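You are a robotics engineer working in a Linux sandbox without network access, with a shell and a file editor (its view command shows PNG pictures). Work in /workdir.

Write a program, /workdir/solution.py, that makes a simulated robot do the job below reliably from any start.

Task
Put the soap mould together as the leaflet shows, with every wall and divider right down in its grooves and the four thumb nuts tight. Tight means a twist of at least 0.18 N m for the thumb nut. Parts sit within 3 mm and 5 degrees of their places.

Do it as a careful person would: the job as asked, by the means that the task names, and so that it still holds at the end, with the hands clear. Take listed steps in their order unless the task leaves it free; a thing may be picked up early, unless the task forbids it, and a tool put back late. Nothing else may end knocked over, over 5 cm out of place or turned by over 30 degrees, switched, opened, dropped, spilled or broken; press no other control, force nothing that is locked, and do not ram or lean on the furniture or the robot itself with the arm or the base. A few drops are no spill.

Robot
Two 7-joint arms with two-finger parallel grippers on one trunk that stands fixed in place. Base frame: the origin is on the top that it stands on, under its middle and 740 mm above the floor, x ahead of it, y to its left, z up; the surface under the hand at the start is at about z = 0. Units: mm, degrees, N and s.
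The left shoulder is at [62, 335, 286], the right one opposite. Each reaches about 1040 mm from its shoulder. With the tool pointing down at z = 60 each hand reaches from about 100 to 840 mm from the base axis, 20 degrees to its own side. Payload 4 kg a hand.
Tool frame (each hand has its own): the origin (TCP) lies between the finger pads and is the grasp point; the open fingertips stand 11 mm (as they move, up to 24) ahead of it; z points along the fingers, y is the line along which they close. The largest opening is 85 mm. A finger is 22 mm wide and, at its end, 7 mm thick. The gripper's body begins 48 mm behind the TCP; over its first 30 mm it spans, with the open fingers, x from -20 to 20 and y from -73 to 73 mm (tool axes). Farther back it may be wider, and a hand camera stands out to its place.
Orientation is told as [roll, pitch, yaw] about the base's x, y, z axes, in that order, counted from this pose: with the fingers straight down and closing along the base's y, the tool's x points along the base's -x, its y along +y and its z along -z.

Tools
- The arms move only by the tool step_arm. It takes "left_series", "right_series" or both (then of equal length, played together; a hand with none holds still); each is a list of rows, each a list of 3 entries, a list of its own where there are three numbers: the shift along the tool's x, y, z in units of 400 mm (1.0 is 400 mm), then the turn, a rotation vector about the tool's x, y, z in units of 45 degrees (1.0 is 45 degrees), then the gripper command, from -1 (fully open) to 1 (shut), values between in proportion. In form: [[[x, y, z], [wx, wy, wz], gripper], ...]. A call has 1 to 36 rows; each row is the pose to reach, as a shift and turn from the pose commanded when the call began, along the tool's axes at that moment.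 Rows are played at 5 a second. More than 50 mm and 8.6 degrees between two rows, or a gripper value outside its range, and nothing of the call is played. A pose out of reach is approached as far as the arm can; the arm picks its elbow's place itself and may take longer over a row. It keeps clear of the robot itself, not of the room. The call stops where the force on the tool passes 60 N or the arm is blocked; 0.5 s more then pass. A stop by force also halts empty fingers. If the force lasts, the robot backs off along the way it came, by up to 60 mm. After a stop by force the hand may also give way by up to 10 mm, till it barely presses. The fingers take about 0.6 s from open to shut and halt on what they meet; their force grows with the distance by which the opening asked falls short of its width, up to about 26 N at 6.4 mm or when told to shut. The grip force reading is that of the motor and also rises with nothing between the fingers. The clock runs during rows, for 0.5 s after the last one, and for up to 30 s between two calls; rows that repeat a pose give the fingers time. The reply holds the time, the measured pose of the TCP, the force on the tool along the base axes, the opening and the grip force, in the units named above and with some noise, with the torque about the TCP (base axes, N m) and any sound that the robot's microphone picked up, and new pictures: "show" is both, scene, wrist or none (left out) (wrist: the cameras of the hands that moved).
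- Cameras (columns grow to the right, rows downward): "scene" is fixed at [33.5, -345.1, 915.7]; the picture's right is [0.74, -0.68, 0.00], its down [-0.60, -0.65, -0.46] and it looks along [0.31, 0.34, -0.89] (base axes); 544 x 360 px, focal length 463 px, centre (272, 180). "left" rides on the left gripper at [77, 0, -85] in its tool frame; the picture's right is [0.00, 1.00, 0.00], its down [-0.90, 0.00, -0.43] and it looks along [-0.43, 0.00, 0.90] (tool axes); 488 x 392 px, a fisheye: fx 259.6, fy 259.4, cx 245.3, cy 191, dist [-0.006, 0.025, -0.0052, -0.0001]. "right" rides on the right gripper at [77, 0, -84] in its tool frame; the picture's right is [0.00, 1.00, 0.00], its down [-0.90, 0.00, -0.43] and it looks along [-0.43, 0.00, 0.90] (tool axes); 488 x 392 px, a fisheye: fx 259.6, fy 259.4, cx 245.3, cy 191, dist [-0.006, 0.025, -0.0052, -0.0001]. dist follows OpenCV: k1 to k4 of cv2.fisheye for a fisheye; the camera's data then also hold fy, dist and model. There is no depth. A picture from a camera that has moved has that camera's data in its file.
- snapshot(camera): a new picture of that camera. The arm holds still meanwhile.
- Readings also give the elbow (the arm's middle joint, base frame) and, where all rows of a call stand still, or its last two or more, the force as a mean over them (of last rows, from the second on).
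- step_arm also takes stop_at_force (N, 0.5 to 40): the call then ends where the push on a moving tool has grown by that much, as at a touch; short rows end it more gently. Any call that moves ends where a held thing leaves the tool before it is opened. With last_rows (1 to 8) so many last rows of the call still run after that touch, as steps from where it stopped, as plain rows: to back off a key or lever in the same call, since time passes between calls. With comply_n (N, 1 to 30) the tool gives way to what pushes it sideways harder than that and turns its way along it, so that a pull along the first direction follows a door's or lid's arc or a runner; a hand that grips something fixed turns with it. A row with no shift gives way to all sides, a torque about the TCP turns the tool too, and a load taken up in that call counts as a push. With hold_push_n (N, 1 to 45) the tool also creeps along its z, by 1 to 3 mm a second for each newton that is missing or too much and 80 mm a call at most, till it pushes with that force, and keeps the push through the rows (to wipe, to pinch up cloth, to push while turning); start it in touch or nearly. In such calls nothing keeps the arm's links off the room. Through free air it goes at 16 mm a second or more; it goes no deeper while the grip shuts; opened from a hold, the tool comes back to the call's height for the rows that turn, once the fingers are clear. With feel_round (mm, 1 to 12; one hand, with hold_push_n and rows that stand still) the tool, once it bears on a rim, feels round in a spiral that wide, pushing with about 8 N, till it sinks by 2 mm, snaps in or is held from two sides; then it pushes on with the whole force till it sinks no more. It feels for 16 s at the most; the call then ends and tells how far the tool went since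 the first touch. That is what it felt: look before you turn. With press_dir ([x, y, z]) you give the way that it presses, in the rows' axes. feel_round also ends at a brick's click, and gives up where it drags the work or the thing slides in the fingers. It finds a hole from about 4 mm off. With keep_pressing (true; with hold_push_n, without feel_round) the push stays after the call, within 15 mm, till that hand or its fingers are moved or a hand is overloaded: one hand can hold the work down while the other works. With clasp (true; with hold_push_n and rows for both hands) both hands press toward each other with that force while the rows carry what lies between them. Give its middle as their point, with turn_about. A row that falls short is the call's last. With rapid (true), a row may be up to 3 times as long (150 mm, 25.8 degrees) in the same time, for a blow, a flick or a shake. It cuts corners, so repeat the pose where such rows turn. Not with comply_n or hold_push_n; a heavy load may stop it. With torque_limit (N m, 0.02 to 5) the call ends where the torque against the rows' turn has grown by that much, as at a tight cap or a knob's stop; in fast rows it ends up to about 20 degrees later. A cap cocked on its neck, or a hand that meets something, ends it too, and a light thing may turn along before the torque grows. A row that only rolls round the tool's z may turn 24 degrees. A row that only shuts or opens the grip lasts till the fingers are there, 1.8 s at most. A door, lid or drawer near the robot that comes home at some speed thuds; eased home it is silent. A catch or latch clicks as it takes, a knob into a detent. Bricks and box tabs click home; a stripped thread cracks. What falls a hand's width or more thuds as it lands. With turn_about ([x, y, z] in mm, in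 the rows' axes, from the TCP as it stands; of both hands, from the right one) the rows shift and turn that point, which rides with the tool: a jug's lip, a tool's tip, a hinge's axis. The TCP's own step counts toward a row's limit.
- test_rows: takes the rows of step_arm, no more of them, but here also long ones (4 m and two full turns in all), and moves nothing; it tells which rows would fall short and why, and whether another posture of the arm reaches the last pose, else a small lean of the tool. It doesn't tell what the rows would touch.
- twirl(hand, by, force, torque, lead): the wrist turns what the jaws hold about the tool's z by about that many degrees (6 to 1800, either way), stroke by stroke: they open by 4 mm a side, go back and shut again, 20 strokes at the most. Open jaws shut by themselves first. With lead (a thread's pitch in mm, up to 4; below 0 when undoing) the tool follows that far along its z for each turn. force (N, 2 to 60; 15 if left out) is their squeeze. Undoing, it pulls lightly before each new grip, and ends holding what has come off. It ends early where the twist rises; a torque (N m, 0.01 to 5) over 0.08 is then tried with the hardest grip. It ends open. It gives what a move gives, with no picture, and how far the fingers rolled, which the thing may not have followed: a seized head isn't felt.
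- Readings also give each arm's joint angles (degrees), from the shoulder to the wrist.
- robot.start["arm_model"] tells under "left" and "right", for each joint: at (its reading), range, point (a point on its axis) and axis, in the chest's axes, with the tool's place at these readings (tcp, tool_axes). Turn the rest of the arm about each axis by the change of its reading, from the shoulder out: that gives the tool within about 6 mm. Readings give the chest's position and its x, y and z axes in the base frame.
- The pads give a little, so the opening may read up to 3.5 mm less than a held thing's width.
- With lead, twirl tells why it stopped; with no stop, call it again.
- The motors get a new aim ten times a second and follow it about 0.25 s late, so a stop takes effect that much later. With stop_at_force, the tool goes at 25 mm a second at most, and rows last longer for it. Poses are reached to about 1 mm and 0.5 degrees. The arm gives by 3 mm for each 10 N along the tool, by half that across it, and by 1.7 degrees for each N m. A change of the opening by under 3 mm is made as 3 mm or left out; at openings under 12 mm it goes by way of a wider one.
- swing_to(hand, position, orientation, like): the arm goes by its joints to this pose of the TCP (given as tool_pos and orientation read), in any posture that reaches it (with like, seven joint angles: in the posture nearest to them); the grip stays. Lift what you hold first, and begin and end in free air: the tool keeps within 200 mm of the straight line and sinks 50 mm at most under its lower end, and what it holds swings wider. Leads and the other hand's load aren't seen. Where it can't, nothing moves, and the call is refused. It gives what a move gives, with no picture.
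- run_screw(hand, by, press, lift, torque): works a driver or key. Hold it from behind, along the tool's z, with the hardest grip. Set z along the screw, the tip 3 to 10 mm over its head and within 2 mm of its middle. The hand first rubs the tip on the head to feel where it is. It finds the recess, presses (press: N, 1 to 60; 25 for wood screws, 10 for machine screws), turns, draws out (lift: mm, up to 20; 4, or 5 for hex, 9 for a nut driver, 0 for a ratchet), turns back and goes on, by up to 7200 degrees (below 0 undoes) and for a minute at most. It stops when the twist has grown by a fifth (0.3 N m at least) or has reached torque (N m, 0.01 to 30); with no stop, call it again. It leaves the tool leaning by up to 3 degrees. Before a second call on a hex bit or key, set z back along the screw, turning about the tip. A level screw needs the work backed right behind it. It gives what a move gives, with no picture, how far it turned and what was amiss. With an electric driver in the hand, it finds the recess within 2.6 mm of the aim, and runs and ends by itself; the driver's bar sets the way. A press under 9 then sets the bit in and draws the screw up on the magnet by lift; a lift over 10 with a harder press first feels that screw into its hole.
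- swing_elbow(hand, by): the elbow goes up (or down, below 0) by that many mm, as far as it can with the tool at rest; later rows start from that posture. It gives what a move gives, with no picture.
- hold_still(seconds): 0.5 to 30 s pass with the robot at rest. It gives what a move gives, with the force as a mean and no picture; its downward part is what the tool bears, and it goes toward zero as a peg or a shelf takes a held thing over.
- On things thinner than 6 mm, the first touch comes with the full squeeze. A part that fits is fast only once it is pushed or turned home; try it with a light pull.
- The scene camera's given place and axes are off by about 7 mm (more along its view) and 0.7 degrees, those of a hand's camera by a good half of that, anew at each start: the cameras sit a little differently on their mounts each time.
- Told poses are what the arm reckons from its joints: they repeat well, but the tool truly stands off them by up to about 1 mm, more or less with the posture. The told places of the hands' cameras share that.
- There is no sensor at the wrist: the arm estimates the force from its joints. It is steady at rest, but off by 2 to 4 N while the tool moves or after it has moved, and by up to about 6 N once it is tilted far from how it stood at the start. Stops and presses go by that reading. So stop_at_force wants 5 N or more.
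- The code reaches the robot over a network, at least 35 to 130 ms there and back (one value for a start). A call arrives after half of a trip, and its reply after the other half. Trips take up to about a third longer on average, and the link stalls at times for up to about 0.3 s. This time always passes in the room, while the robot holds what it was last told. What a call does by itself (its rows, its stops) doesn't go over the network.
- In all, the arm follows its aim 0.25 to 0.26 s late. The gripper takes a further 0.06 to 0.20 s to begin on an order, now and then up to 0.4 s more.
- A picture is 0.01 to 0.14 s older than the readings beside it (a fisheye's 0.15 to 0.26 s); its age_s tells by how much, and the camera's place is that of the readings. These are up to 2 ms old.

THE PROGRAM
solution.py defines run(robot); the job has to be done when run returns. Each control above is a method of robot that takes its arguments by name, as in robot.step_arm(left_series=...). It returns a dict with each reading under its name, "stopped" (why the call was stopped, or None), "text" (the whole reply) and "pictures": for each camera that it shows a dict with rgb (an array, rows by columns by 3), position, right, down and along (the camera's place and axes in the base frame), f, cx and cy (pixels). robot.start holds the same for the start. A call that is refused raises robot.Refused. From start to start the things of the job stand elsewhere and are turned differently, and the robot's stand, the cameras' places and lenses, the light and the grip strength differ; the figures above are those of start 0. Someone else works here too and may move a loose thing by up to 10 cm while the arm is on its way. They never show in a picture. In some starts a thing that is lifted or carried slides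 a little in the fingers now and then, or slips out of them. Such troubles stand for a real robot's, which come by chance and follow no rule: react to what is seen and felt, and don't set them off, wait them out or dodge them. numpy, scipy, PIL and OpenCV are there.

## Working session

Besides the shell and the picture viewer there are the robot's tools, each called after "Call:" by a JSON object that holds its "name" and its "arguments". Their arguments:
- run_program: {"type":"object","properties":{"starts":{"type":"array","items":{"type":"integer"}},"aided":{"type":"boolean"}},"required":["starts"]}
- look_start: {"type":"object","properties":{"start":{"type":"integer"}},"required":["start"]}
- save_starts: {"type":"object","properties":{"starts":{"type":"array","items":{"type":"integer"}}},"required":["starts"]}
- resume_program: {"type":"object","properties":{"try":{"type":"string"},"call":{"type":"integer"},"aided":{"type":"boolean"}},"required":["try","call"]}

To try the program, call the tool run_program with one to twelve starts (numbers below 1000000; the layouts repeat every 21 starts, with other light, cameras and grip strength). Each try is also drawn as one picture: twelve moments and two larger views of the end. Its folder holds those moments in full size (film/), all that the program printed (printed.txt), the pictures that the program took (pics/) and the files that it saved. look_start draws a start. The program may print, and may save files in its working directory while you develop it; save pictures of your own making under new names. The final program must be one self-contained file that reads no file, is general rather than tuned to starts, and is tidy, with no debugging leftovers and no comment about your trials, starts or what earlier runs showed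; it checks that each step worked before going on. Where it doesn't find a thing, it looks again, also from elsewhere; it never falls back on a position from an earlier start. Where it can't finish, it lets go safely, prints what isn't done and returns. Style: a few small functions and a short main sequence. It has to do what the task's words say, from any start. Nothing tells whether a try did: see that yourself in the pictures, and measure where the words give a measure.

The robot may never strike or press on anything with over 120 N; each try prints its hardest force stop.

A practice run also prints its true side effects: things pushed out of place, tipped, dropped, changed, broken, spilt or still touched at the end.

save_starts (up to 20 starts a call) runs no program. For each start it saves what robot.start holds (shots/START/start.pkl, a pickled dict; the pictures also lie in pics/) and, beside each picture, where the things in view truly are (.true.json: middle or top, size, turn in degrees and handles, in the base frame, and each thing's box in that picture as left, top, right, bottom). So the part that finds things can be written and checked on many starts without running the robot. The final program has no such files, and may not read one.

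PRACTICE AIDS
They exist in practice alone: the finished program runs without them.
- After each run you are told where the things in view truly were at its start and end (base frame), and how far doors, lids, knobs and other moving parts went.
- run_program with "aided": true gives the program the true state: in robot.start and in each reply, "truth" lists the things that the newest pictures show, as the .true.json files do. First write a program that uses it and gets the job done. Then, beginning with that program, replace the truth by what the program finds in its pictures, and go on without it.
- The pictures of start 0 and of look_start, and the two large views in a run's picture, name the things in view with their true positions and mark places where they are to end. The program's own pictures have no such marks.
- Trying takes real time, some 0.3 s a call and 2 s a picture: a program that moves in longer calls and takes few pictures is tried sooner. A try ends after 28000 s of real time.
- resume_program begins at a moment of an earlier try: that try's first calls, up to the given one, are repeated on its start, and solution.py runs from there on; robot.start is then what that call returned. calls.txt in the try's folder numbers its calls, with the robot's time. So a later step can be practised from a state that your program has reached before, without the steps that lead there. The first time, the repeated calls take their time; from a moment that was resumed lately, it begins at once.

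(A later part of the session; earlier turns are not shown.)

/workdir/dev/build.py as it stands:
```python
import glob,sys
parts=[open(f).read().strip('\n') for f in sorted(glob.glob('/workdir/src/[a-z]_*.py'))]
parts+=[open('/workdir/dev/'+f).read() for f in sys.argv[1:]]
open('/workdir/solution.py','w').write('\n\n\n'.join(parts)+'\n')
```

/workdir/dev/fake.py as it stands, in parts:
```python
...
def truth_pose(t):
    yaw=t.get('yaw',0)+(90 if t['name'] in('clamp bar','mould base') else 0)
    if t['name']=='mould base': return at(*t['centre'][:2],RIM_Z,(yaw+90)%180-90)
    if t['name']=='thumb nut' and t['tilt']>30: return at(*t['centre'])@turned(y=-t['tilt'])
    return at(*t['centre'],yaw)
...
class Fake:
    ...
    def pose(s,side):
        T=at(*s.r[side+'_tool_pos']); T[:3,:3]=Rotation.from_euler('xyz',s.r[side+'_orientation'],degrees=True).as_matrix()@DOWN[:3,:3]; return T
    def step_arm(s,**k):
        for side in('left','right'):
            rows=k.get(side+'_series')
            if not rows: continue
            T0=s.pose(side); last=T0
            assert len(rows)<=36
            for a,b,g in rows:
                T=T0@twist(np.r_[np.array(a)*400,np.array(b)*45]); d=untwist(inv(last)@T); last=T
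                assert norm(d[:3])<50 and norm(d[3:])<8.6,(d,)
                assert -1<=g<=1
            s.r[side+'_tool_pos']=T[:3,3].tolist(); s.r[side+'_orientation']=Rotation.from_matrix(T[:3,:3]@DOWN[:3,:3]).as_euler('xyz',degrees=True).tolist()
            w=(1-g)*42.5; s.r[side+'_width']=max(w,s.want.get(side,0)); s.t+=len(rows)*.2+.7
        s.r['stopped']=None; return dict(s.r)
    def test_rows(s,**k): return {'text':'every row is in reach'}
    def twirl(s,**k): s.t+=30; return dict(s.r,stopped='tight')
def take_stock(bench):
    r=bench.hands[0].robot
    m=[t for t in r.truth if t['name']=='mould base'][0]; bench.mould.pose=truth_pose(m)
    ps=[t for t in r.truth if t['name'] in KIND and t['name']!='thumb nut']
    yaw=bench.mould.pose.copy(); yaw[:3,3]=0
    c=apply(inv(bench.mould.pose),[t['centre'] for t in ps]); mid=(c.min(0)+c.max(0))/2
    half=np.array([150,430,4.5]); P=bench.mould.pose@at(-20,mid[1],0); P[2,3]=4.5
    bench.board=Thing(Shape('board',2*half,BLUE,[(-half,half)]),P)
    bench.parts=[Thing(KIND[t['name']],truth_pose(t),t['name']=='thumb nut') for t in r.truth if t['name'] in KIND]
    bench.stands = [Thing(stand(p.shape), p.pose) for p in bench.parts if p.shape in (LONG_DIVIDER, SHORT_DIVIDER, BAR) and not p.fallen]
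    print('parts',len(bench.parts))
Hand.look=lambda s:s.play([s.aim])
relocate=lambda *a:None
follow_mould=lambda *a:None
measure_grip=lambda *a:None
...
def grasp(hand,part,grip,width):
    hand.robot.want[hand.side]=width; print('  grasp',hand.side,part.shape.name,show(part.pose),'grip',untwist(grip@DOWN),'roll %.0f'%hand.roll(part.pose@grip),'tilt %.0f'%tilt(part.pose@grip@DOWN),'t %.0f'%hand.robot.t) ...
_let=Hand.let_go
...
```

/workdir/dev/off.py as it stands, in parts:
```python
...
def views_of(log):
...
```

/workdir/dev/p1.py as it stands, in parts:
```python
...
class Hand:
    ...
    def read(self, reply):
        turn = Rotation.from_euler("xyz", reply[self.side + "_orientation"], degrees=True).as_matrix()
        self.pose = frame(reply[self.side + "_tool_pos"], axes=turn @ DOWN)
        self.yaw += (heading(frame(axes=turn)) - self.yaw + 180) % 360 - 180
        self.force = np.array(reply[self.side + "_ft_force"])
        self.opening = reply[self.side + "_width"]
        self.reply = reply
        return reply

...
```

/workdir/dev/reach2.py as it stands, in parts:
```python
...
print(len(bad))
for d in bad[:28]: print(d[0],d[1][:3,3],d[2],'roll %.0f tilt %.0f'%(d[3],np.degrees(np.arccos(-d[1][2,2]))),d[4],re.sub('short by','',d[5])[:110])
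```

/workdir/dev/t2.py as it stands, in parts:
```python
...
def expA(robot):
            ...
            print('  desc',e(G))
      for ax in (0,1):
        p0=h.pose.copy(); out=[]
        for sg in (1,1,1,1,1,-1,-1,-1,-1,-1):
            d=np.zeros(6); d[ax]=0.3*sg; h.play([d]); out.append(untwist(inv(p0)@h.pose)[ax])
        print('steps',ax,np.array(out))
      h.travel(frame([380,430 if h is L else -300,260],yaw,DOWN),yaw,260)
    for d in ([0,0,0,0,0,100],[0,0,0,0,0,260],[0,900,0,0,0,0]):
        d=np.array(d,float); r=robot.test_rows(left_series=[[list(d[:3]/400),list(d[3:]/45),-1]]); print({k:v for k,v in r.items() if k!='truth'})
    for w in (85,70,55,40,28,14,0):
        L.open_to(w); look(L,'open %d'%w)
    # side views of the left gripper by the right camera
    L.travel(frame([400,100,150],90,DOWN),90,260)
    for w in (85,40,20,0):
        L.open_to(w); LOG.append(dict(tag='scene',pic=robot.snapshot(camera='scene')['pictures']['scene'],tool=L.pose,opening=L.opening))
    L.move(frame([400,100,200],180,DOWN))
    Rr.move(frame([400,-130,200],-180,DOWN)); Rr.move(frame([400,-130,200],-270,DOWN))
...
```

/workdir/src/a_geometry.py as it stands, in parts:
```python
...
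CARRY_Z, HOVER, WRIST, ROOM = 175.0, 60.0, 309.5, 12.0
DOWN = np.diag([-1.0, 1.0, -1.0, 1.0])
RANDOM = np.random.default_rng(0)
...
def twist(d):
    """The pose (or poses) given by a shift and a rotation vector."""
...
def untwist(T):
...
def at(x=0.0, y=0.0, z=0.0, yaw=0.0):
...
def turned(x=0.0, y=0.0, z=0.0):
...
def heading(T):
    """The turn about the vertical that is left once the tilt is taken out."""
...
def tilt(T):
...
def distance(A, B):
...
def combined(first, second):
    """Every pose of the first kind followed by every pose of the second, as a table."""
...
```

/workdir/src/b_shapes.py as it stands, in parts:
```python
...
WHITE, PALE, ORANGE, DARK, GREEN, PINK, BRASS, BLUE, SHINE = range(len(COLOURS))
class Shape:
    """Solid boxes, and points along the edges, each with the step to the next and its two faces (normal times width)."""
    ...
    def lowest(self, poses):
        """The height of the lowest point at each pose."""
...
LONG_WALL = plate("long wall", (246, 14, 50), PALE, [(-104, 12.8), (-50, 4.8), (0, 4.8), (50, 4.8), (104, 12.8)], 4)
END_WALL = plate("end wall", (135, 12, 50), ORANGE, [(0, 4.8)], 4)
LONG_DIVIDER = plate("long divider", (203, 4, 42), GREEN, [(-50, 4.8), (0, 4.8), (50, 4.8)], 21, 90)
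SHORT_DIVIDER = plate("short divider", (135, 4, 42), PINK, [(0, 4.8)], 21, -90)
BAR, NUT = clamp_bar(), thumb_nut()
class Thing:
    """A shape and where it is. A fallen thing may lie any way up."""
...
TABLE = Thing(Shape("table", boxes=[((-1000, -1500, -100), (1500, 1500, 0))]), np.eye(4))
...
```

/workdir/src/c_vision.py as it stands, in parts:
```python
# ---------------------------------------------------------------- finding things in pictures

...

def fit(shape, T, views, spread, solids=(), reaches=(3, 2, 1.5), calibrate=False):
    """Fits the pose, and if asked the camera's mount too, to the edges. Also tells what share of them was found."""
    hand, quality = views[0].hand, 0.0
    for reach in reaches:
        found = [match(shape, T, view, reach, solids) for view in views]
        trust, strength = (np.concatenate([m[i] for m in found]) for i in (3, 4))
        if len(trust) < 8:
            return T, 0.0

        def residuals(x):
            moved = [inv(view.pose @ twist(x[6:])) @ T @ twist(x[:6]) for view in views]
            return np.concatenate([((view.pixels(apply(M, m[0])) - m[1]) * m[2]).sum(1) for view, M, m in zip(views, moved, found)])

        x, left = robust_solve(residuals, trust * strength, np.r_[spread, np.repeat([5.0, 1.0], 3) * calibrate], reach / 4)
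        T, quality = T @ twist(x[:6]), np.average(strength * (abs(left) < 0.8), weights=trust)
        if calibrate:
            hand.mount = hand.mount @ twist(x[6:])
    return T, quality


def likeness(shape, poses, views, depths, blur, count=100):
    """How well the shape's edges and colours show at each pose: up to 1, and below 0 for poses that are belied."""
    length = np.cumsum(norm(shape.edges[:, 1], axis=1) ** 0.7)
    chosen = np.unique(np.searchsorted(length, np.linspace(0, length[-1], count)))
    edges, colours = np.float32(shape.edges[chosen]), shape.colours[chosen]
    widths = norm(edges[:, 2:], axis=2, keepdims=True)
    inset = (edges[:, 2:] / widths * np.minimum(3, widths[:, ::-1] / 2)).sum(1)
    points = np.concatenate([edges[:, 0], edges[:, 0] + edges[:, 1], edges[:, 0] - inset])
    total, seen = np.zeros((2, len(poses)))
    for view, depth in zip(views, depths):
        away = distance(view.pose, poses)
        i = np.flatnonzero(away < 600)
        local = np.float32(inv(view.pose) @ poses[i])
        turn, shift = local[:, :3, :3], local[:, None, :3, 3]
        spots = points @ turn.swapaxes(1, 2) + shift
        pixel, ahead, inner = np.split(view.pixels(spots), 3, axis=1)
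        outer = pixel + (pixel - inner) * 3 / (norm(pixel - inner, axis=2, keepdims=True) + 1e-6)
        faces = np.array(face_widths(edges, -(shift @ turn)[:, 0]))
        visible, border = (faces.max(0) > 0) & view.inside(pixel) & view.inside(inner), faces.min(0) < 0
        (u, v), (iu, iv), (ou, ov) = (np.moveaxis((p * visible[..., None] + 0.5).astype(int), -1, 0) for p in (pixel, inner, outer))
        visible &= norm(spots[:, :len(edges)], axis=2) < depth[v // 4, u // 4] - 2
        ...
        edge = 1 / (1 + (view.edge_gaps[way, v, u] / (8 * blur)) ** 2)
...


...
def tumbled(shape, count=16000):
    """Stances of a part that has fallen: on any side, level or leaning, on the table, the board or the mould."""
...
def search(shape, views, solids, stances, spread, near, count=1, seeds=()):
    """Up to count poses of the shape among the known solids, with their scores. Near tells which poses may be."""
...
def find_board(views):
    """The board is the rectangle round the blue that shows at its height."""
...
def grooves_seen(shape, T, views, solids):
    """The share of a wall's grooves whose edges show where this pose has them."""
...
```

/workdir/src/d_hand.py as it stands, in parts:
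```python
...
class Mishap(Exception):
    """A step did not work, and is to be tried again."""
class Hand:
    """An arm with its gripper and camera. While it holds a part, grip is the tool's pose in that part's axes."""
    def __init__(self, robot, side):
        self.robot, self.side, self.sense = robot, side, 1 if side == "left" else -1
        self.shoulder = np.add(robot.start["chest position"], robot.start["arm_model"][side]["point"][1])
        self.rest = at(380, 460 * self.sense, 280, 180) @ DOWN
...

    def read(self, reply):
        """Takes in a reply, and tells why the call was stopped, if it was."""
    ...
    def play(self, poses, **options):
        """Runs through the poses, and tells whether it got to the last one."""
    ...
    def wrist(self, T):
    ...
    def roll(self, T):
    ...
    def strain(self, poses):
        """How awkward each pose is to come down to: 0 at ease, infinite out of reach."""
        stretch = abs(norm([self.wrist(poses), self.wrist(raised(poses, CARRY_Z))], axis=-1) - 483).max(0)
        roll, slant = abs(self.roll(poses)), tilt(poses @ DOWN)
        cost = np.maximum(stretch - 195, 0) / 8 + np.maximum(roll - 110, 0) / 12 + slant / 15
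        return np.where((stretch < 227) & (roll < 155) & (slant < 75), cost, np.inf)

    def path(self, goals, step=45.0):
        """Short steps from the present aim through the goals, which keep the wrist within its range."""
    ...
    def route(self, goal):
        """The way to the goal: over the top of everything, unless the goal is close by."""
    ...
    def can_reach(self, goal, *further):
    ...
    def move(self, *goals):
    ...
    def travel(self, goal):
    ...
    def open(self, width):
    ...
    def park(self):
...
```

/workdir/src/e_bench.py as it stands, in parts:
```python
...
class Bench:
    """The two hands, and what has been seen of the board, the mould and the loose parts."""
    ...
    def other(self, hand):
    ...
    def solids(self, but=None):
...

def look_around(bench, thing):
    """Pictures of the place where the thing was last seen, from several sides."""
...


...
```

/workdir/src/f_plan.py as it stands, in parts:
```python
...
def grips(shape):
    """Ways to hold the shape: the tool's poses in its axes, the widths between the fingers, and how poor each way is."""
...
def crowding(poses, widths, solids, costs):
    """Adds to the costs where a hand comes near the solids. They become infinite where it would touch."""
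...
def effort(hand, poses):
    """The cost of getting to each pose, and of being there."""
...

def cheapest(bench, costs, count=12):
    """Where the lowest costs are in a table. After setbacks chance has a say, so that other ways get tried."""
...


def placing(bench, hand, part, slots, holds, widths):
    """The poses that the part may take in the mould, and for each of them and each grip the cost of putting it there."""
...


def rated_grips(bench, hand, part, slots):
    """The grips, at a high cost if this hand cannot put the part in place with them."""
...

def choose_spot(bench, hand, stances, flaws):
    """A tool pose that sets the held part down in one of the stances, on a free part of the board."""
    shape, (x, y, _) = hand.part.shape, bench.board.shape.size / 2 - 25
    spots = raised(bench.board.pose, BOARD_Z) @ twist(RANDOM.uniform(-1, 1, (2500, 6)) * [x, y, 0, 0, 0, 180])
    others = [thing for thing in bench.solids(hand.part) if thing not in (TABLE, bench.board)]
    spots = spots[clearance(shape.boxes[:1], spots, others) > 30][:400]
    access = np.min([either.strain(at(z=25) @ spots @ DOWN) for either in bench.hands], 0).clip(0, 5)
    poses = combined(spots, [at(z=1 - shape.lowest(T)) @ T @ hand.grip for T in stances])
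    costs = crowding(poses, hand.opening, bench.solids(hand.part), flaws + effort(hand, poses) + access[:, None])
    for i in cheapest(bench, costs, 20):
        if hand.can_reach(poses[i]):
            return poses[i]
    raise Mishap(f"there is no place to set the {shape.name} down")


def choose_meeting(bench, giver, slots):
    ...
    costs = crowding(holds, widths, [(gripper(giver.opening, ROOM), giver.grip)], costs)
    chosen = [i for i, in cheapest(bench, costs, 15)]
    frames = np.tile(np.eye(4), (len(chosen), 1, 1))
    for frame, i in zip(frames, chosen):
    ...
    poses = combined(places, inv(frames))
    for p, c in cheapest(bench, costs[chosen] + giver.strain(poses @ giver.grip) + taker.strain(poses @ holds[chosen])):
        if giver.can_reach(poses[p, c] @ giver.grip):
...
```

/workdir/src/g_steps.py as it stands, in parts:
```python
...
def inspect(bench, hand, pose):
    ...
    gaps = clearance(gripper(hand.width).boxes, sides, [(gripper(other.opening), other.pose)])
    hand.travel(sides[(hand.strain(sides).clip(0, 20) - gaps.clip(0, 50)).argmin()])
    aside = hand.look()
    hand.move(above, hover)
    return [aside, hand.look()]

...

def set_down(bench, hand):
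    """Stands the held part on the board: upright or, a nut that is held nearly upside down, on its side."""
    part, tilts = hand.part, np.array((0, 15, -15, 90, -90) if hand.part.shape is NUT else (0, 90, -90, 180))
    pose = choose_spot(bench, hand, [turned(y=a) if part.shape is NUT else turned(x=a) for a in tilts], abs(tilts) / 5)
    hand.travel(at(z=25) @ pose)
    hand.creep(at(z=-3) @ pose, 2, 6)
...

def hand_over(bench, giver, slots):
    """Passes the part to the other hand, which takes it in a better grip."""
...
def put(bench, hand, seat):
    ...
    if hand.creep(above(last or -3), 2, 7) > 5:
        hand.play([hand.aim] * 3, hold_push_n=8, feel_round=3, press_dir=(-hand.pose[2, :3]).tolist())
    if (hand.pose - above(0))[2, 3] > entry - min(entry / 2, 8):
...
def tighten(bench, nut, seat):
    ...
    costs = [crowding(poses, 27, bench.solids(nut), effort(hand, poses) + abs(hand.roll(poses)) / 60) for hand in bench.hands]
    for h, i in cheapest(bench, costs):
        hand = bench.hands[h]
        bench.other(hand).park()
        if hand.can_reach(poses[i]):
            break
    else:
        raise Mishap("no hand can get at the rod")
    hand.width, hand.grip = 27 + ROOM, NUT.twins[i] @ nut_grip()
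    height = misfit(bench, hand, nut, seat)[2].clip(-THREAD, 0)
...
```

```bash
cd /workdir; python3 - <<'E'
import re
p='src/f_plan.py'; s=open(p).read()
a=s.index('def cheapest('); b=s.index('def placing(')
s=s[:a]+'''def best_in_reach(bench, hands, poses, costs, back=0):
    """The cheapest hand and pose that can be reached. After setbacks chance has a say, so that other ways get tried."""
    costs = np.array(costs) + RANDOM.random(np.shape(costs)) * max(bench.setbacks - 1, 0)
    for _ in range(40):
        h, *i = best = np.unravel_index(costs.argmin(), costs.shape)
        if np.isinf(costs[best]):
            break
        hand, pose = hands[h], poses[best[1:]]
        bench.other(hand).park()
        if hand.can_reach(pose @ at(z=-back), pose):
            return hand, *i
        costs[h] += 5 * np.exp(-norm(hand.wrist(poses) - hand.wrist(pose), axis=-1) / 80 - abs(hand.roll(poses) - hand.roll(pose)) / 90)
        costs[best] = np.inf
    return None


'''+s[b:]
a=s.index('def rated_grips('); b=s.index('def choose_spot(')
s=s[:a]+'''def rest_stances(shape):
    """The ways in which a part can be set down, and how poor each is. A nut that leans a little rights itself."""
    tilts = np.array((0, 15, -15, 90, -90) if shape is NUT else (0, 90, -90, 180))
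    stances = [turned(y=a) if shape is NUT else turned(x=a) for a in tilts]
    return np.array([at(z=1 - shape.lowest(T)) @ T for T in stances]), abs(tilts) / 5


def rated_grips(bench, hand, part, slots):
    """The grips, at a high cost if this hand cannot put the part in place with them, and more if it cannot even stand it up."""
    holds, widths, flaws = grips(part.shape)
    stances, awkward = rest_stances(part.shape)
    resting = combined(stances, holds)
    resting = crowding(resting, widths, [TABLE], np.where(tilt(resting @ DOWN) < 55, awkward[:, None], np.inf)).min(0).clip(0, 20)
    return holds, widths, flaws + np.minimum(placing(bench, hand, part, slots, holds, widths)[1].min(0), 30 + resting)


def choose_pick(bench, part, slots):
    """The hand, the grip and the width for picking the part up."""
    costs = []
    for hand in bench.hands:
        holds, widths, flaws = rated_grips(bench, hand, part, slots)
        poses = combined(part.pose @ part.shape.twins, holds)
        costs.append(crowding(poses, widths, bench.solids(part), np.where(tilt(poses @ DOWN) < 55, flaws + effort(hand, poses), np.inf)))
    if not (best := best_in_reach(bench, bench.hands, poses, costs, HOVER)):
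        bench.parts.sort(key=lambda other: other is part)
        raise Mishap(f"no hand can get at the {part.shape.name}")
    hand, twin, i = best
    part.pose = part.pose @ part.shape.twins[twin]
    return hand, holds[i], widths[i]


def choose_seat(bench, hand, slots):
    """The pose in the mould that the held part is to take, if the hand can put it into any of the slots."""
    seats, costs = placing(bench, hand, hand.part, slots, [hand.grip], hand.opening)
    poses = bench.mould.pose @ seats @ hand.grip
    best = best_in_reach(bench, [hand], poses, [costs[:, 0] + effort(hand, poses)])
    return best and seats[best[1]]


'''+s[b:]
s=s.replace('''def choose_spot(bench, hand, stances, flaws):
    """A tool pose that sets the held part down in one of the stances, on a free part of the board."""
    shape, (x, y, _) = hand.part.shape, bench.board.shape.size / 2 - 25
''','''def choose_spot(bench, hand):
    """A tool pose that sets the held part down on a free part of the board."""
    shape, (x, y, _) = hand.part.shape, bench.board.shape.size / 2 - 25
    stances, flaws = rest_stances(shape)
''')
s=s.replace('''    poses = combined(spots, [at(z=1 - shape.lowest(T)) @ T @ hand.grip for T in stances])
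''','''    poses = combined(spots, stances @ hand.grip)
''')
s=s.replace('''    for i in cheapest(bench, costs, 20):
        if hand.can_reach(poses[i]):
            return poses[i]
    raise Mishap(f"there is no place to set the {shape.name} down")
''','''    if not (best := best_in_reach(bench, [hand], poses, [costs])):
        raise Mishap(f"there is no place to set the {shape.name} down")
    return poses[best[1:]]
''')
s=s.replace('''    chosen = [i for i, in cheapest(bench, costs, 15)]
''','''    chosen = np.argsort(costs)[:15]
''')
a=s.index('    for p, c in cheapest(')
s=s[:a]+'''    costs = costs[chosen] + giver.strain(poses @ giver.grip) + taker.strain(poses @ holds[chosen])
    if not (best := best_in_reach(bench, [giver], poses @ giver.grip, [costs])):
        raise Mishap(f"the {part.shape.name} cannot be passed to the other hand")
    return poses[best[1:]] @ giver.grip, holds[chosen[best[2]]], widths[chosen[best[2]]]
'''
open(p,'w').write(s)

p='src/g_steps.py'; s=open(p).read()
s=s.replace('''    part, tilts = hand.part, np.array((0, 15, -15, 90, -90) if hand.part.shape is NUT else (0, 90, -90, 180))
    pose = choose_spot(bench, hand, [turned(y=a) if part.shape is NUT else turned(x=a) for a in tilts], abs(tilts) / 5)
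''','''    part, pose = hand.part, choose_spot(bench, hand)
''')
s=s.replace('''    for h, i in cheapest(bench, costs):
        hand = bench.hands[h]
        bench.other(hand).park()
        if hand.can_reach(poses[i]):
            break
    else:
        raise Mishap("no hand can get at the rod")
''','''    if not (best := best_in_reach(bench, bench.hands, poses, costs)):
        raise Mishap("no hand can get at the rod")
    hand, i = best
''')
s=s.replace('''    hand.travel(sides[(hand.strain(sides).clip(0, 20) - gaps.clip(0, 50)).argmin()])
''','''    hand.play(hand.path(hand.route(sides[(hand.strain(sides).clip(0, 20) - gaps.clip(0, 50)).argmin()])))
''')
s=s.replace("    hand.move(above, hover)\n","    hand.travel(hover) if distance(hand.pose, above) > 80 else hand.move(above, hover)\n") if False else s
open(p,'w').write(s)

p='src/d_hand.py'; s=open(p).read()
s=s.replace('''        roll, slant = abs(self.roll(poses)), tilt(poses @ DOWN)
        cost = np.maximum(stretch - 195, 0) / 8 + np.maximum(roll - 110, 0) / 12 + slant / 15
        return np.where((stretch < 227) & (roll < 155) & (slant < 75), cost, np.inf)
''','''        roll, slant, wrist = abs(self.roll(poses)), tilt(poses @ DOWN), (self.wrist(poses) + self.shoulder)[..., :2]
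        room = np.minimum(wrist[..., 0] - 20, norm(wrist - self.shoulder[:2] * [1, -1], axis=-1) - 110)  # from the trunk and the other shoulder
        cost = np.maximum(stretch - 195, 0) / 8 + np.maximum(roll - 110, 0) / 12 + slant / 15 + np.maximum(100 - room, 0) / 20
        return np.where((stretch < 227) & (roll < 155) & (slant < 75) & (room > 0), cost, np.inf)
''')
open(p,'w').write(s)
E
for n in 0 3 9 18 20; do python3 dev/fake.py $n 2>&1 | tail -20 | grep -E "Setback|Not done|Error|^t |grasp.*nut" | cut -c1-150; echo; done
```

```text
  grasp right thumb nut [208. 270.  13. 180.  90.] grip [-15.2   0.    2.5   0.  -90.    0. ] roll 91 tilt 0 t 334
  grasp right thumb nut [310. -64.  20. 153.  90.] grip [-15.2   0.    2.5   0.  -90.    0. ] roll 90 tilt 0 t 356
  grasp right thumb nut [298. -54.  20. -24.  90.] grip [14.6  0.  17.1  0.  45.   0. ] roll -55 tilt 45 t 381
  grasp right thumb nut [349. -69.  15. -40.   0.] grip [ 0.   0.  17.7  0.   0.   0. ] roll -83 tilt 0 t 406
  grasp right thumb nut [249. 177.  17. -89.   0.] grip [ 0.   0.  17.7  0.   0.   0. ] roll -7 tilt 0 t 508
  grasp right thumb nut [255. 129.  17. -94.   0.] grip [ 0.   0.  17.7  0.   0.   0. ] roll -4 tilt 0 t 607
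  grasp left thumb nut [251.  47.  17. 121.   0.] grip [ 0.   0.  17.7  0.   0.   0. ] roll -3 tilt 0 t 712
t 810.3999999999979 {'choose_pick': 11.7, 'choose_pick#': 34, 'choose_seat': 0.1, 'choose_seat#': 17, 'choose_spot': 0.5, 'choose_spot#': 3, 'tighten'

  grasp right thumb nut [121. 259.  12. -15.  44.] grip [ 9.1  0.  18.2  0.  30.   0. ] roll -61 tilt 17 t 337
  grasp right thumb nut [142. 208.  17. -93.   0.] grip [ 0.   0.  17.7  0.   0.   0. ] roll 9 tilt 0 t 439
  grasp right thumb nut [121. 117.  12.   0.  50.] grip [14.6  0.  17.1  0.  45.   0. ] roll -79 tilt 5 t 541
  grasp right thumb nut [182. -38.  15.   8.   0.] grip [ 0.   0.  17.7  0.   0.   0. ] roll -106 tilt 0 t 565
  grasp left thumb nut [132.  57.  17. 112.   0.] grip [ 0.   0.  17.7  0.   0.   0. ] roll -13 tilt 0 t 672
t 770.3999999999982 {'choose_pick': 9.1, 'choose_pick#': 30, 'choose_seat': 0.1, 'choose_seat#': 15, 'tighten': 0.1, 'tighten#': 4, 'choose_spot': 0.2

  grasp right thumb nut [222. 254.  12. 165.  52.] grip [-10.3   0.   20.4   0.  -30.    0. ] roll 113 tilt 24 t 334
  grasp right thumb nut [234. 161.  17. -98.   0.] grip [ 0.   0.  17.7  0.   0.   0. ] roll 3 tilt 0 t 438
  grasp right thumb nut [213.  91.  13.   0.  90.] grip [15.7  0.  11.6  0.  60.   0. ] roll -74 tilt 30 t 541
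  grasp right thumb nut [277. -42.  16.  -8.  15.] grip [ 0.   0.  23.2  0.   0.   0. ] roll -90 tilt 15 t 565
  grasp left thumb nut [252.  46.  17. 134.   0.] grip [ 0.   0.  17.7  0.   0.   0. ] roll -15 tilt 0 t 672
t 770.1999999999982 {'choose_pick': 8.8, 'choose_pick#': 30, 'choose_seat': 0.1, 'choose_seat#': 15, 'tighten': 0.1, 'tighten#': 4, 'choose_spot': 0.2

  grasp right thumb nut [121. 232.  12. -15.  41.] grip [ 9.1  0.  18.2  0.  30.   0. ] roll -62 tilt 14 t 337
  grasp right thumb nut [155. 180.  17. -90.   0.] grip [ 0.   0.  17.7  0.   0.   0. ] roll 4 tilt 0 t 439
  grasp right thumb nut [121. 120.  10.  -7.   0.] grip [ 0.   0.  17.7  0.   0.   0. ] roll -76 tilt 0 t 541
  grasp left thumb nut [155.  50.  17. 120.   0.] grip [ 0.   0.  17.7  0.   0.   0. ] roll -17 tilt 0 t 647
t 745.1999999999985 {'choose_pick': 8.8, 'choose_pick#': 28, 'choose_seat': 0.1, 'choose_seat#': 14, 'tighten': 0.1, 'tighten#': 4}

  grasp right thumb nut [155. 245.  17. -45.   0.] grip [ 0.   0.  17.7  0.   0.   0. ] roll -40 tilt 0 t 336
  grasp right thumb nut [134. 170.  17. -72.   0.] grip [ 0.   0.  17.7  0.   0.   0. ] roll -12 tilt 0 t 436
  grasp right thumb nut [121. 105.  11.   0.  43.] grip [ 7.6  0.  15.6  0.  30.   0. ] roll -74 tilt 13 t 540
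  grasp left thumb nut [155.  50.  17. 120.   0.] grip [ 0.   0.  17.7  0.   0.   0. ] roll -17 tilt 0 t 648
t 745.9999999999984 {'choose_pick': 8.0, 'choose_pick#': 28, 'choose_seat': 0.1, 'choose_seat#': 14, 'tighten': 0.1, 'tighten#': 4}
```

```bash
cd /workdir; python3 - <<'E'
p='src/f_plan.py'; s=open(p).read()
s=s.replace('''    access = np.min([either.strain(at(z=25) @ spots @ DOWN) for either in bench.hands], 0).clip(0, 5)
''','''    regrips = combined(spots, twist([untwist(T) / np.repeat([1, 2], 3) for T in stances]) @ DOWN)
    access = np.min([either.strain(regrips @ turned(z=yaw)) for either in bench.hands for yaw in (0, 180)], 0).clip(0, 10)
''').replace("effort(hand, poses) + access[:, None])","effort(hand, poses) + 2 * access)")
open(p,'w').write(s)
E
python3 dev/fake.py 0 2>&1 | tail -20 | grep -E "Setback|Not done|Error|^t |nut" | cut -c1-150
cat > dev/log.py <<'E'
# ================================================================ development wrapper
import pickle, time, resource, os, traceback
np.set_printoptions(suppress=True, linewidth=250, precision=1)
KIND = {s.name: s for s in (LONG_WALL, END_WALL, LONG_DIVIDER, SHORT_DIVIDER, BAR, NUT)}
class D: calls = 0; t = 0; truth = []; diag = None; log = None; bench = None; depth = 0; tag = ''
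def say(*a):
    print('%4d %6.1f ' % (D.calls, D.t) + '  ' * D.depth, *a, file=D.diag, flush=True)
def show(T): return np.r_[T[:3, 3], heading(T), tilt(T)].round(1)
def true_near(shape, T):
    c = [t for t in D.truth if t['name'] == (shape.name if shape.name != 'base' else 'mould base')]
    if not c: return 'no truth'
    t = min(c, key=lambda t: norm(np.array(t['centre']) - T[:3, 3]))
    yaw = t.get('yaw', 0) + (90 if t['name'] in ('clamp bar', 'mould base') else 0)
    return 'TRUE d=%s dyaw %.0f tilt %s' % (np.array(t['centre']) - T[:3, 3] - [0, 0, 26 * (shape.name == 'base')], (yaw - heading(T) + 90) % 180 - 90 if shape is not NUT else 0, t.get('tilt'))
def state(b):
    n = lambda t: (t.shape.name, t.pose, t.fallen, t.lost)
    return dict(board=b.board and (b.board.shape.size, b.board.pose), mould=b.mould.pose, mboxes=b.mould.shape.boxes, medges=b.mould.shape.edges, mcolours=b.mould.shape.colours,
                stands=[(t.shape.boxes, t.pose) for t in b.stands], parts=[n(t) for t in b.parts],
                hands=[dict(mount=h.mount, board_tint=h.board_tint, camera=h.camera, width=h.width, grip=h.grip, misses=h.misses, part=b.parts.index(h.part) if h.part in b.parts else None) for h in b.hands])
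def restore(b, s):
    half = s['board'][0] / 2
    b.board = Thing(Shape('board', 2 * half, BLUE, [(-half, half)]), s['board'][1])
    b.mould.pose, b.mould.shape.boxes, b.mould.shape.edges, b.mould.shape.colours = s['mould'], s['mboxes'], s['medges'], s['mcolours']
    b.stands = [Thing(Shape('stand', boxes=x), T) for x, T in s['stands']]
    b.parts = [Thing(KIND[n], T, f) for n, T, f, l in s['parts']]
    for p, q in zip(b.parts, s['parts']): p.lost = q[3]
    for h, d in zip(b.hands, s['hands']):
        h.__dict__.update(d); h.part = None if d['part'] is None else b.parts[d['part']]
class Proxy:
    def __init__(s, r): s.r, s.start, s.Refused = r, r.start, r.Refused
    def __getattr__(s, name):
        def f(**k):
            D.calls += 1
            try: rep = getattr(s.r, name)(**k)
            except s.Refused as e: say('REFUSED', name, e); raise
            D.t = rep.get('t', D.t)
            if rep.get('pictures') and 'truth' in rep: D.truth = rep['truth']
            opts = {a: b for a, b in k.items() if 'series' not in a}
            pickle.dump(dict(kind='call', n=D.calls, name=name, args=k, reply={a: b for a, b in rep.items() if a not in ('pictures', 'arm_model')}), D.log); D.log.flush()
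            side = k.get('hand') or ('left' if 'left_series' in k else 'right')
            if name == 'test_rows':
                if 'every row' not in rep['text']: say('test_rows', side, rep['text'][:130])
            elif rep.get('stopped') or name != 'step_arm' or 'hold_push_n' in k:
                say(name, side, opts, 'pos', rep[side + '_tool_pos'], 'F', rep[side + '_ft_force'], 'M', rep[side + '_moment'], 'w', rep[side + '_width'], '|', rep.get('stopped'), '|', [l for l in rep['text'].split('\n') if not l.startswith(('left_', 'right_', 't:', 'chest', 'stopped'))])
            elif rep.get('sound') or 'sound' in rep['text'] or 'heard' in rep['text']: say('SOUND', [l for l in rep['text'].split('\n') if not l.startswith(('left_', 'right_', 't:', 'chest'))])
            return rep
        return f
_look = Hand.look
def look(s):
    v = _look(s); v.n = D.calls
    pic = dict(v.data); pic['rgb'] = cv2.imencode('.png', v.rgb)[1]
    pickle.dump(dict(kind='view', n=D.calls, side=s.side, pic=pic, opening=s.opening, truth=D.truth, tag=D.tag, state=state(D.bench)), D.log)
    return v
Hand.look = look
def wrap(name, before=None, after=None):
    f = globals()[name]
    def g(*a, **k):
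        if before: say(name, *before(*a, **k))
        tag, D.tag = D.tag, name if before else D.tag
        D.depth += bool(before); c = time.process_time()
        try: r = f(*a, **k)
        except Mishap as e:
            if not getattr(e, 'told', 0): say('MISHAP in', name, e); e.told = 1
            raise
        finally: D.depth -= bool(before); D.tag = tag
        c = time.process_time() - c
        if after: say('->', name, *after(r, *a, **k), *(['cpu %.1f' % c] if c > 1.5 else []))
        return r
    globals()[name] = g
vs = lambda views: [getattr(v, 'n', 0) for v in views]
wrap('take_stock', lambda b: [], lambda r, b: ['board', b.board.shape.size, show(b.board.pose), 'mounts', *[untwist(h.mount) for h in b.hands], 'rss', resource.getrusage(0).ru_maxrss // 1024])
wrap('search', None, lambda r, shape, views, *a, **k: [shape.name, vs(views)[:2], *['%s %.2f' % (show(T), s) for T, s in r]])
wrap('refine', None, lambda r, shape, T, views, *a: [shape.name, vs(views), 'q %.2f' % r[1], 'moved', untwist(inv(T.reshape(-1, 4, 4)[0]) @ r[0]), true_near(shape, r[0])])
wrap('calibrate', lambda b, h: [h.side], lambda r, b, h: [show(b.mould.pose), true_near(*b.mould)])
_fm = follow_mould
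def follow_mould(b, views, solids):
    before = b.mould.pose; _fm(b, views, solids)
    say('mould', vs(views), 'q %.2f' % fit(b.mould.shape, b.mould.pose, views, np.zeros(6), solids, [1.5])[1], 'moved', untwist(inv(before) @ b.mould.pose)[[0, 1, 5]], true_near(*b.mould))
wrap('follow_mould')
wrap('relocate', None, lambda r, b, p, views, solids: [show(p.pose), true_near(*p), *(['grooves %.2f other %.2f' % (grooves_seen(*p, views, solids), grooves_seen(p.shape, p.pose @ turned(z=180), views, solids))] if p.shape in (LONG_WALL, END_WALL) else [])])
wrap('seek', None, None)
wrap('survey', lambda b: [])
wrap('look_around', lambda b, t: [t.shape.name, show(t.pose)])
wrap('choose_pick', None, lambda r, b, p, sl: [r[0].side, 'grip', untwist(r[1] @ DOWN), 'roll %.0f tilt %.0f' % (r[0].roll(p.pose @ r[1]), tilt(p.pose @ r[1] @ DOWN))])
wrap('grasp', None, lambda r, h, p, g, w: ['width', h.opening, 'off', untwist(inv(g) @ h.grip)])
wrap('pick', lambda b, p, s: [p.shape.name, show(p.pose), 'fallen' * p.fallen])
wrap('set_down', lambda b, h: [h.side], lambda r, b, h: [show(r.pose)])
wrap('hand_over', lambda b, h, s: [h.side])
wrap('put', lambda b, h, seat: [h.side, show(seat), 'roll %.0f' % h.roll(b.mould.pose @ seat @ h.grip)])
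_let = Hand.let_go
def let_go(s):
    if s.part: say('let go at', show(inv(D.bench.mould.pose) @ s.part.pose), 'F', s.reply[s.side + '_ft_force'], 'w', s.opening)
    _let(s)
Hand.let_go = let_go
wrap('misfit', lambda b, h, p, s: [], lambda r, *a: [r])
wrap('press', lambda h, p, off: [])
wrap('tighten', lambda b, n, s: [show(s)])
wrap('install', lambda b, shape, slots: [shape.name, len(slots), 'setbacks', b.setbacks])
_install = install
def install(b, shape, slots):
    pickle.dump(dict(kind='check', n=D.calls, state=state(b), shape=shape.name, slots=list(slots)), D.log); D.log.flush()
    return _install(b, shape, slots)
_Bench = Bench.__init__
def init(s, r): _Bench(s, r); D.bench = s
Bench.__init__ = init
_run = run
def run(robot):
    D.diag, D.log = open('diag.txt', 'w'), open('log.pkl', 'wb')
    try: _run(Proxy(robot))
    except Exception: say(traceback.format_exc()); print(traceback.format_exc()[-300:])
    say('END cpu %.0f rss %d' % (time.process_time(), resource.getrusage(0).ru_maxrss // 1024))
E
python3 - <<'E'
import sys; sys.path.insert(0,'/workdir/dev')
import resource,pickle,time,glob
for f in sorted(glob.glob('/workdir/src/[a-z]_*.py')): exec(compile(open(f).read(),f,'exec'))
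print('base',resource.getrusage(0).ru_maxrss//1024)
import off
log=pickle.load(open('/workdir/runs/010_start0/log.pkl','rb'))
hands,views=off.views_of(log); views=[v for v in views if v.tag=='survey']; del log
print('views',resource.getrusage(0).ru_maxrss//1024)
b=off.find_board(views); print('board',resource.getrusage(0).ru_maxrss//1024)
t=time.process_time()
r=off.search(off.NUT,views,[b],*off.tumbled(off.NUT),lambda p:np.ones(len(p),bool),4); print('nut',resource.getrusage(0).ru_maxrss//1024,time.process_time()-t)
E
```

```text
  grasp right thumb nut [208. 270.  13. 180.  90.] grip [-15.2   0.    2.5   0.  -90.    0. ] roll 91 tilt 0 t 334
  grasp right thumb nut [369. -52.  20. 139.  90.] grip [-15.2   0.    2.5   0.  -90.    0. ] roll 98 tilt 0 t 356
  grasp right thumb nut [ 332. -101.   20.  -44.   90.] grip [14.6  0.  17.1  0.  45.   0. ] roll -46 tilt 45 t 381
  grasp right thumb nut [349. -69.  15. -40.   0.] grip [ 0.   0.  17.7  0.   0.   0. ] roll -83 tilt 0 t 406
  grasp right thumb nut [249. 177.  17. -89.   0.] grip [ 0.   0.  17.7  0.   0.   0. ] roll -7 tilt 0 t 508
  grasp right thumb nut [255. 129.  17. -94.   0.] grip [ 0.   0.  17.7  0.   0.   0. ] roll -4 tilt 0 t 607
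  grasp left thumb nut [251.  47.  17. 121.   0.] grip [ 0.   0.  17.7  0.   0.   0. ] roll -3 tilt 0 t 712
The mould is together and its nuts are tight.
t 810.3999999999979 {'choose_pick': 12.1, 'choose_pick#': 34, 'choose_seat': 0.1, 'choose_seat#': 17, 'choose_spot': 0.5, 'choose_spot#': 3, 'tighten'
base 80
views 104
board 158
nut 288 8.692967693
```

```bash
cd /workdir; python3 - <<'E'
p='src/f_plan.py'; s=open(p).read()
s=s.replace('''    regrips = combined(spots, twist([untwist(T) / np.repeat([1, 2], 3) for T in stances]) @ DOWN)
    access = np.min([either.strain(regrips @ turned(z=yaw)) for either in bench.hands for yaw in (0, 180)], 0).clip(0, 10)
''','''    regrips = combined(spots, twist([untwist(T) / np.repeat([1, 2], 3) for T in stances]) @ DOWN @ at(z=-25))
    access = [crowding(T, shape.size[1], others, either.strain(T)) for either in bench.hands for T in (regrips, regrips @ turned(z=180))]
''').replace("effort(hand, poses) + 2 * access)","effort(hand, poses) + 2 * np.min(access, 0).clip(0, 10))").replace("> 30][:400]","> 30][:250]")
open(p,'w').write(s)
p='src/c_vision.py'; s=open(p).read()
s=s.replace('''    """How well the shape's edges and colours show at each pose: up to 1, and below 0 for poses that are belied."""
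''','''    """How well the shape's edges and colours show at each pose: up to 1, and below 0 for poses that are belied."""
    if len(poses) > 1000:
        return np.concatenate([likeness(shape, some, views, depths, blur, count) for some in np.array_split(poses, 2)])
''')
open(p,'w').write(s)
E
python3 dev/fake.py 0 2>&1 | tail -20 | grep -E "Setback|Not done|Error|^t |grasp.*nut" | cut -c1-190
python3 - <<'E'
import sys; sys.path.insert(0,'/workdir/dev')
import resource,pickle,time,glob
import off,numpy as np
log=pickle.load(open('/workdir/runs/010_start0/log.pkl','rb'))
hands,views=off.views_of(log); views=[v for v in views if v.tag=='survey']; del log
print('views',resource.getrusage(0).ru_maxrss//1024)
b=off.find_board(views); print('board',resource.getrusage(0).ru_maxrss//1024)
t=time.process_time()
r=off.search(off.NUT,views,[b],*off.tumbled(off.NUT),lambda p:np.ones(len(p),bool),4); print('nut',resource.getrusage(0).ru_maxrss//1024,time.process_time()-t)
E
python3 dev/build.py log.py
```

```text
  grasp right thumb nut [208. 270.  13. 180.  90.] grip [-15.2   0.    2.5   0.  -90.    0. ] roll 91 tilt 0 t 334
  grasp right thumb nut [318. -93.  20. -35.  90.] grip [14.6  0.  17.1  0.  45.   0. ] roll -50 tilt 45 t 361
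  grasp right thumb nut [352. -49.  15. -40.   0.] grip [ 0.   0.  17.7  0.   0.   0. ] roll -81 tilt 0 t 386
  grasp right thumb nut [249. 177.  17. -89.   0.] grip [ 0.   0.  17.7  0.   0.   0. ] roll -7 tilt 0 t 487
  grasp right thumb nut [255. 129.  17. -94.   0.] grip [ 0.   0.  17.7  0.   0.   0. ] roll -4 tilt 0 t 587
  grasp left thumb nut [251.  47.  17. 121.   0.] grip [ 0.   0.  17.7  0.   0.   0. ] roll -3 tilt 0 t 692
t 789.9999999999982 {'choose_pick': 9.1, 'choose_pick#': 32, 'choose_seat': 0.1, 'choose_seat#': 16, 'choose_spot': 1.1, 'choose_spot#': 2, 'tighten': 0.1, 'tighten#': 4}
views 103
board 157
nut 157 8.905548695
```

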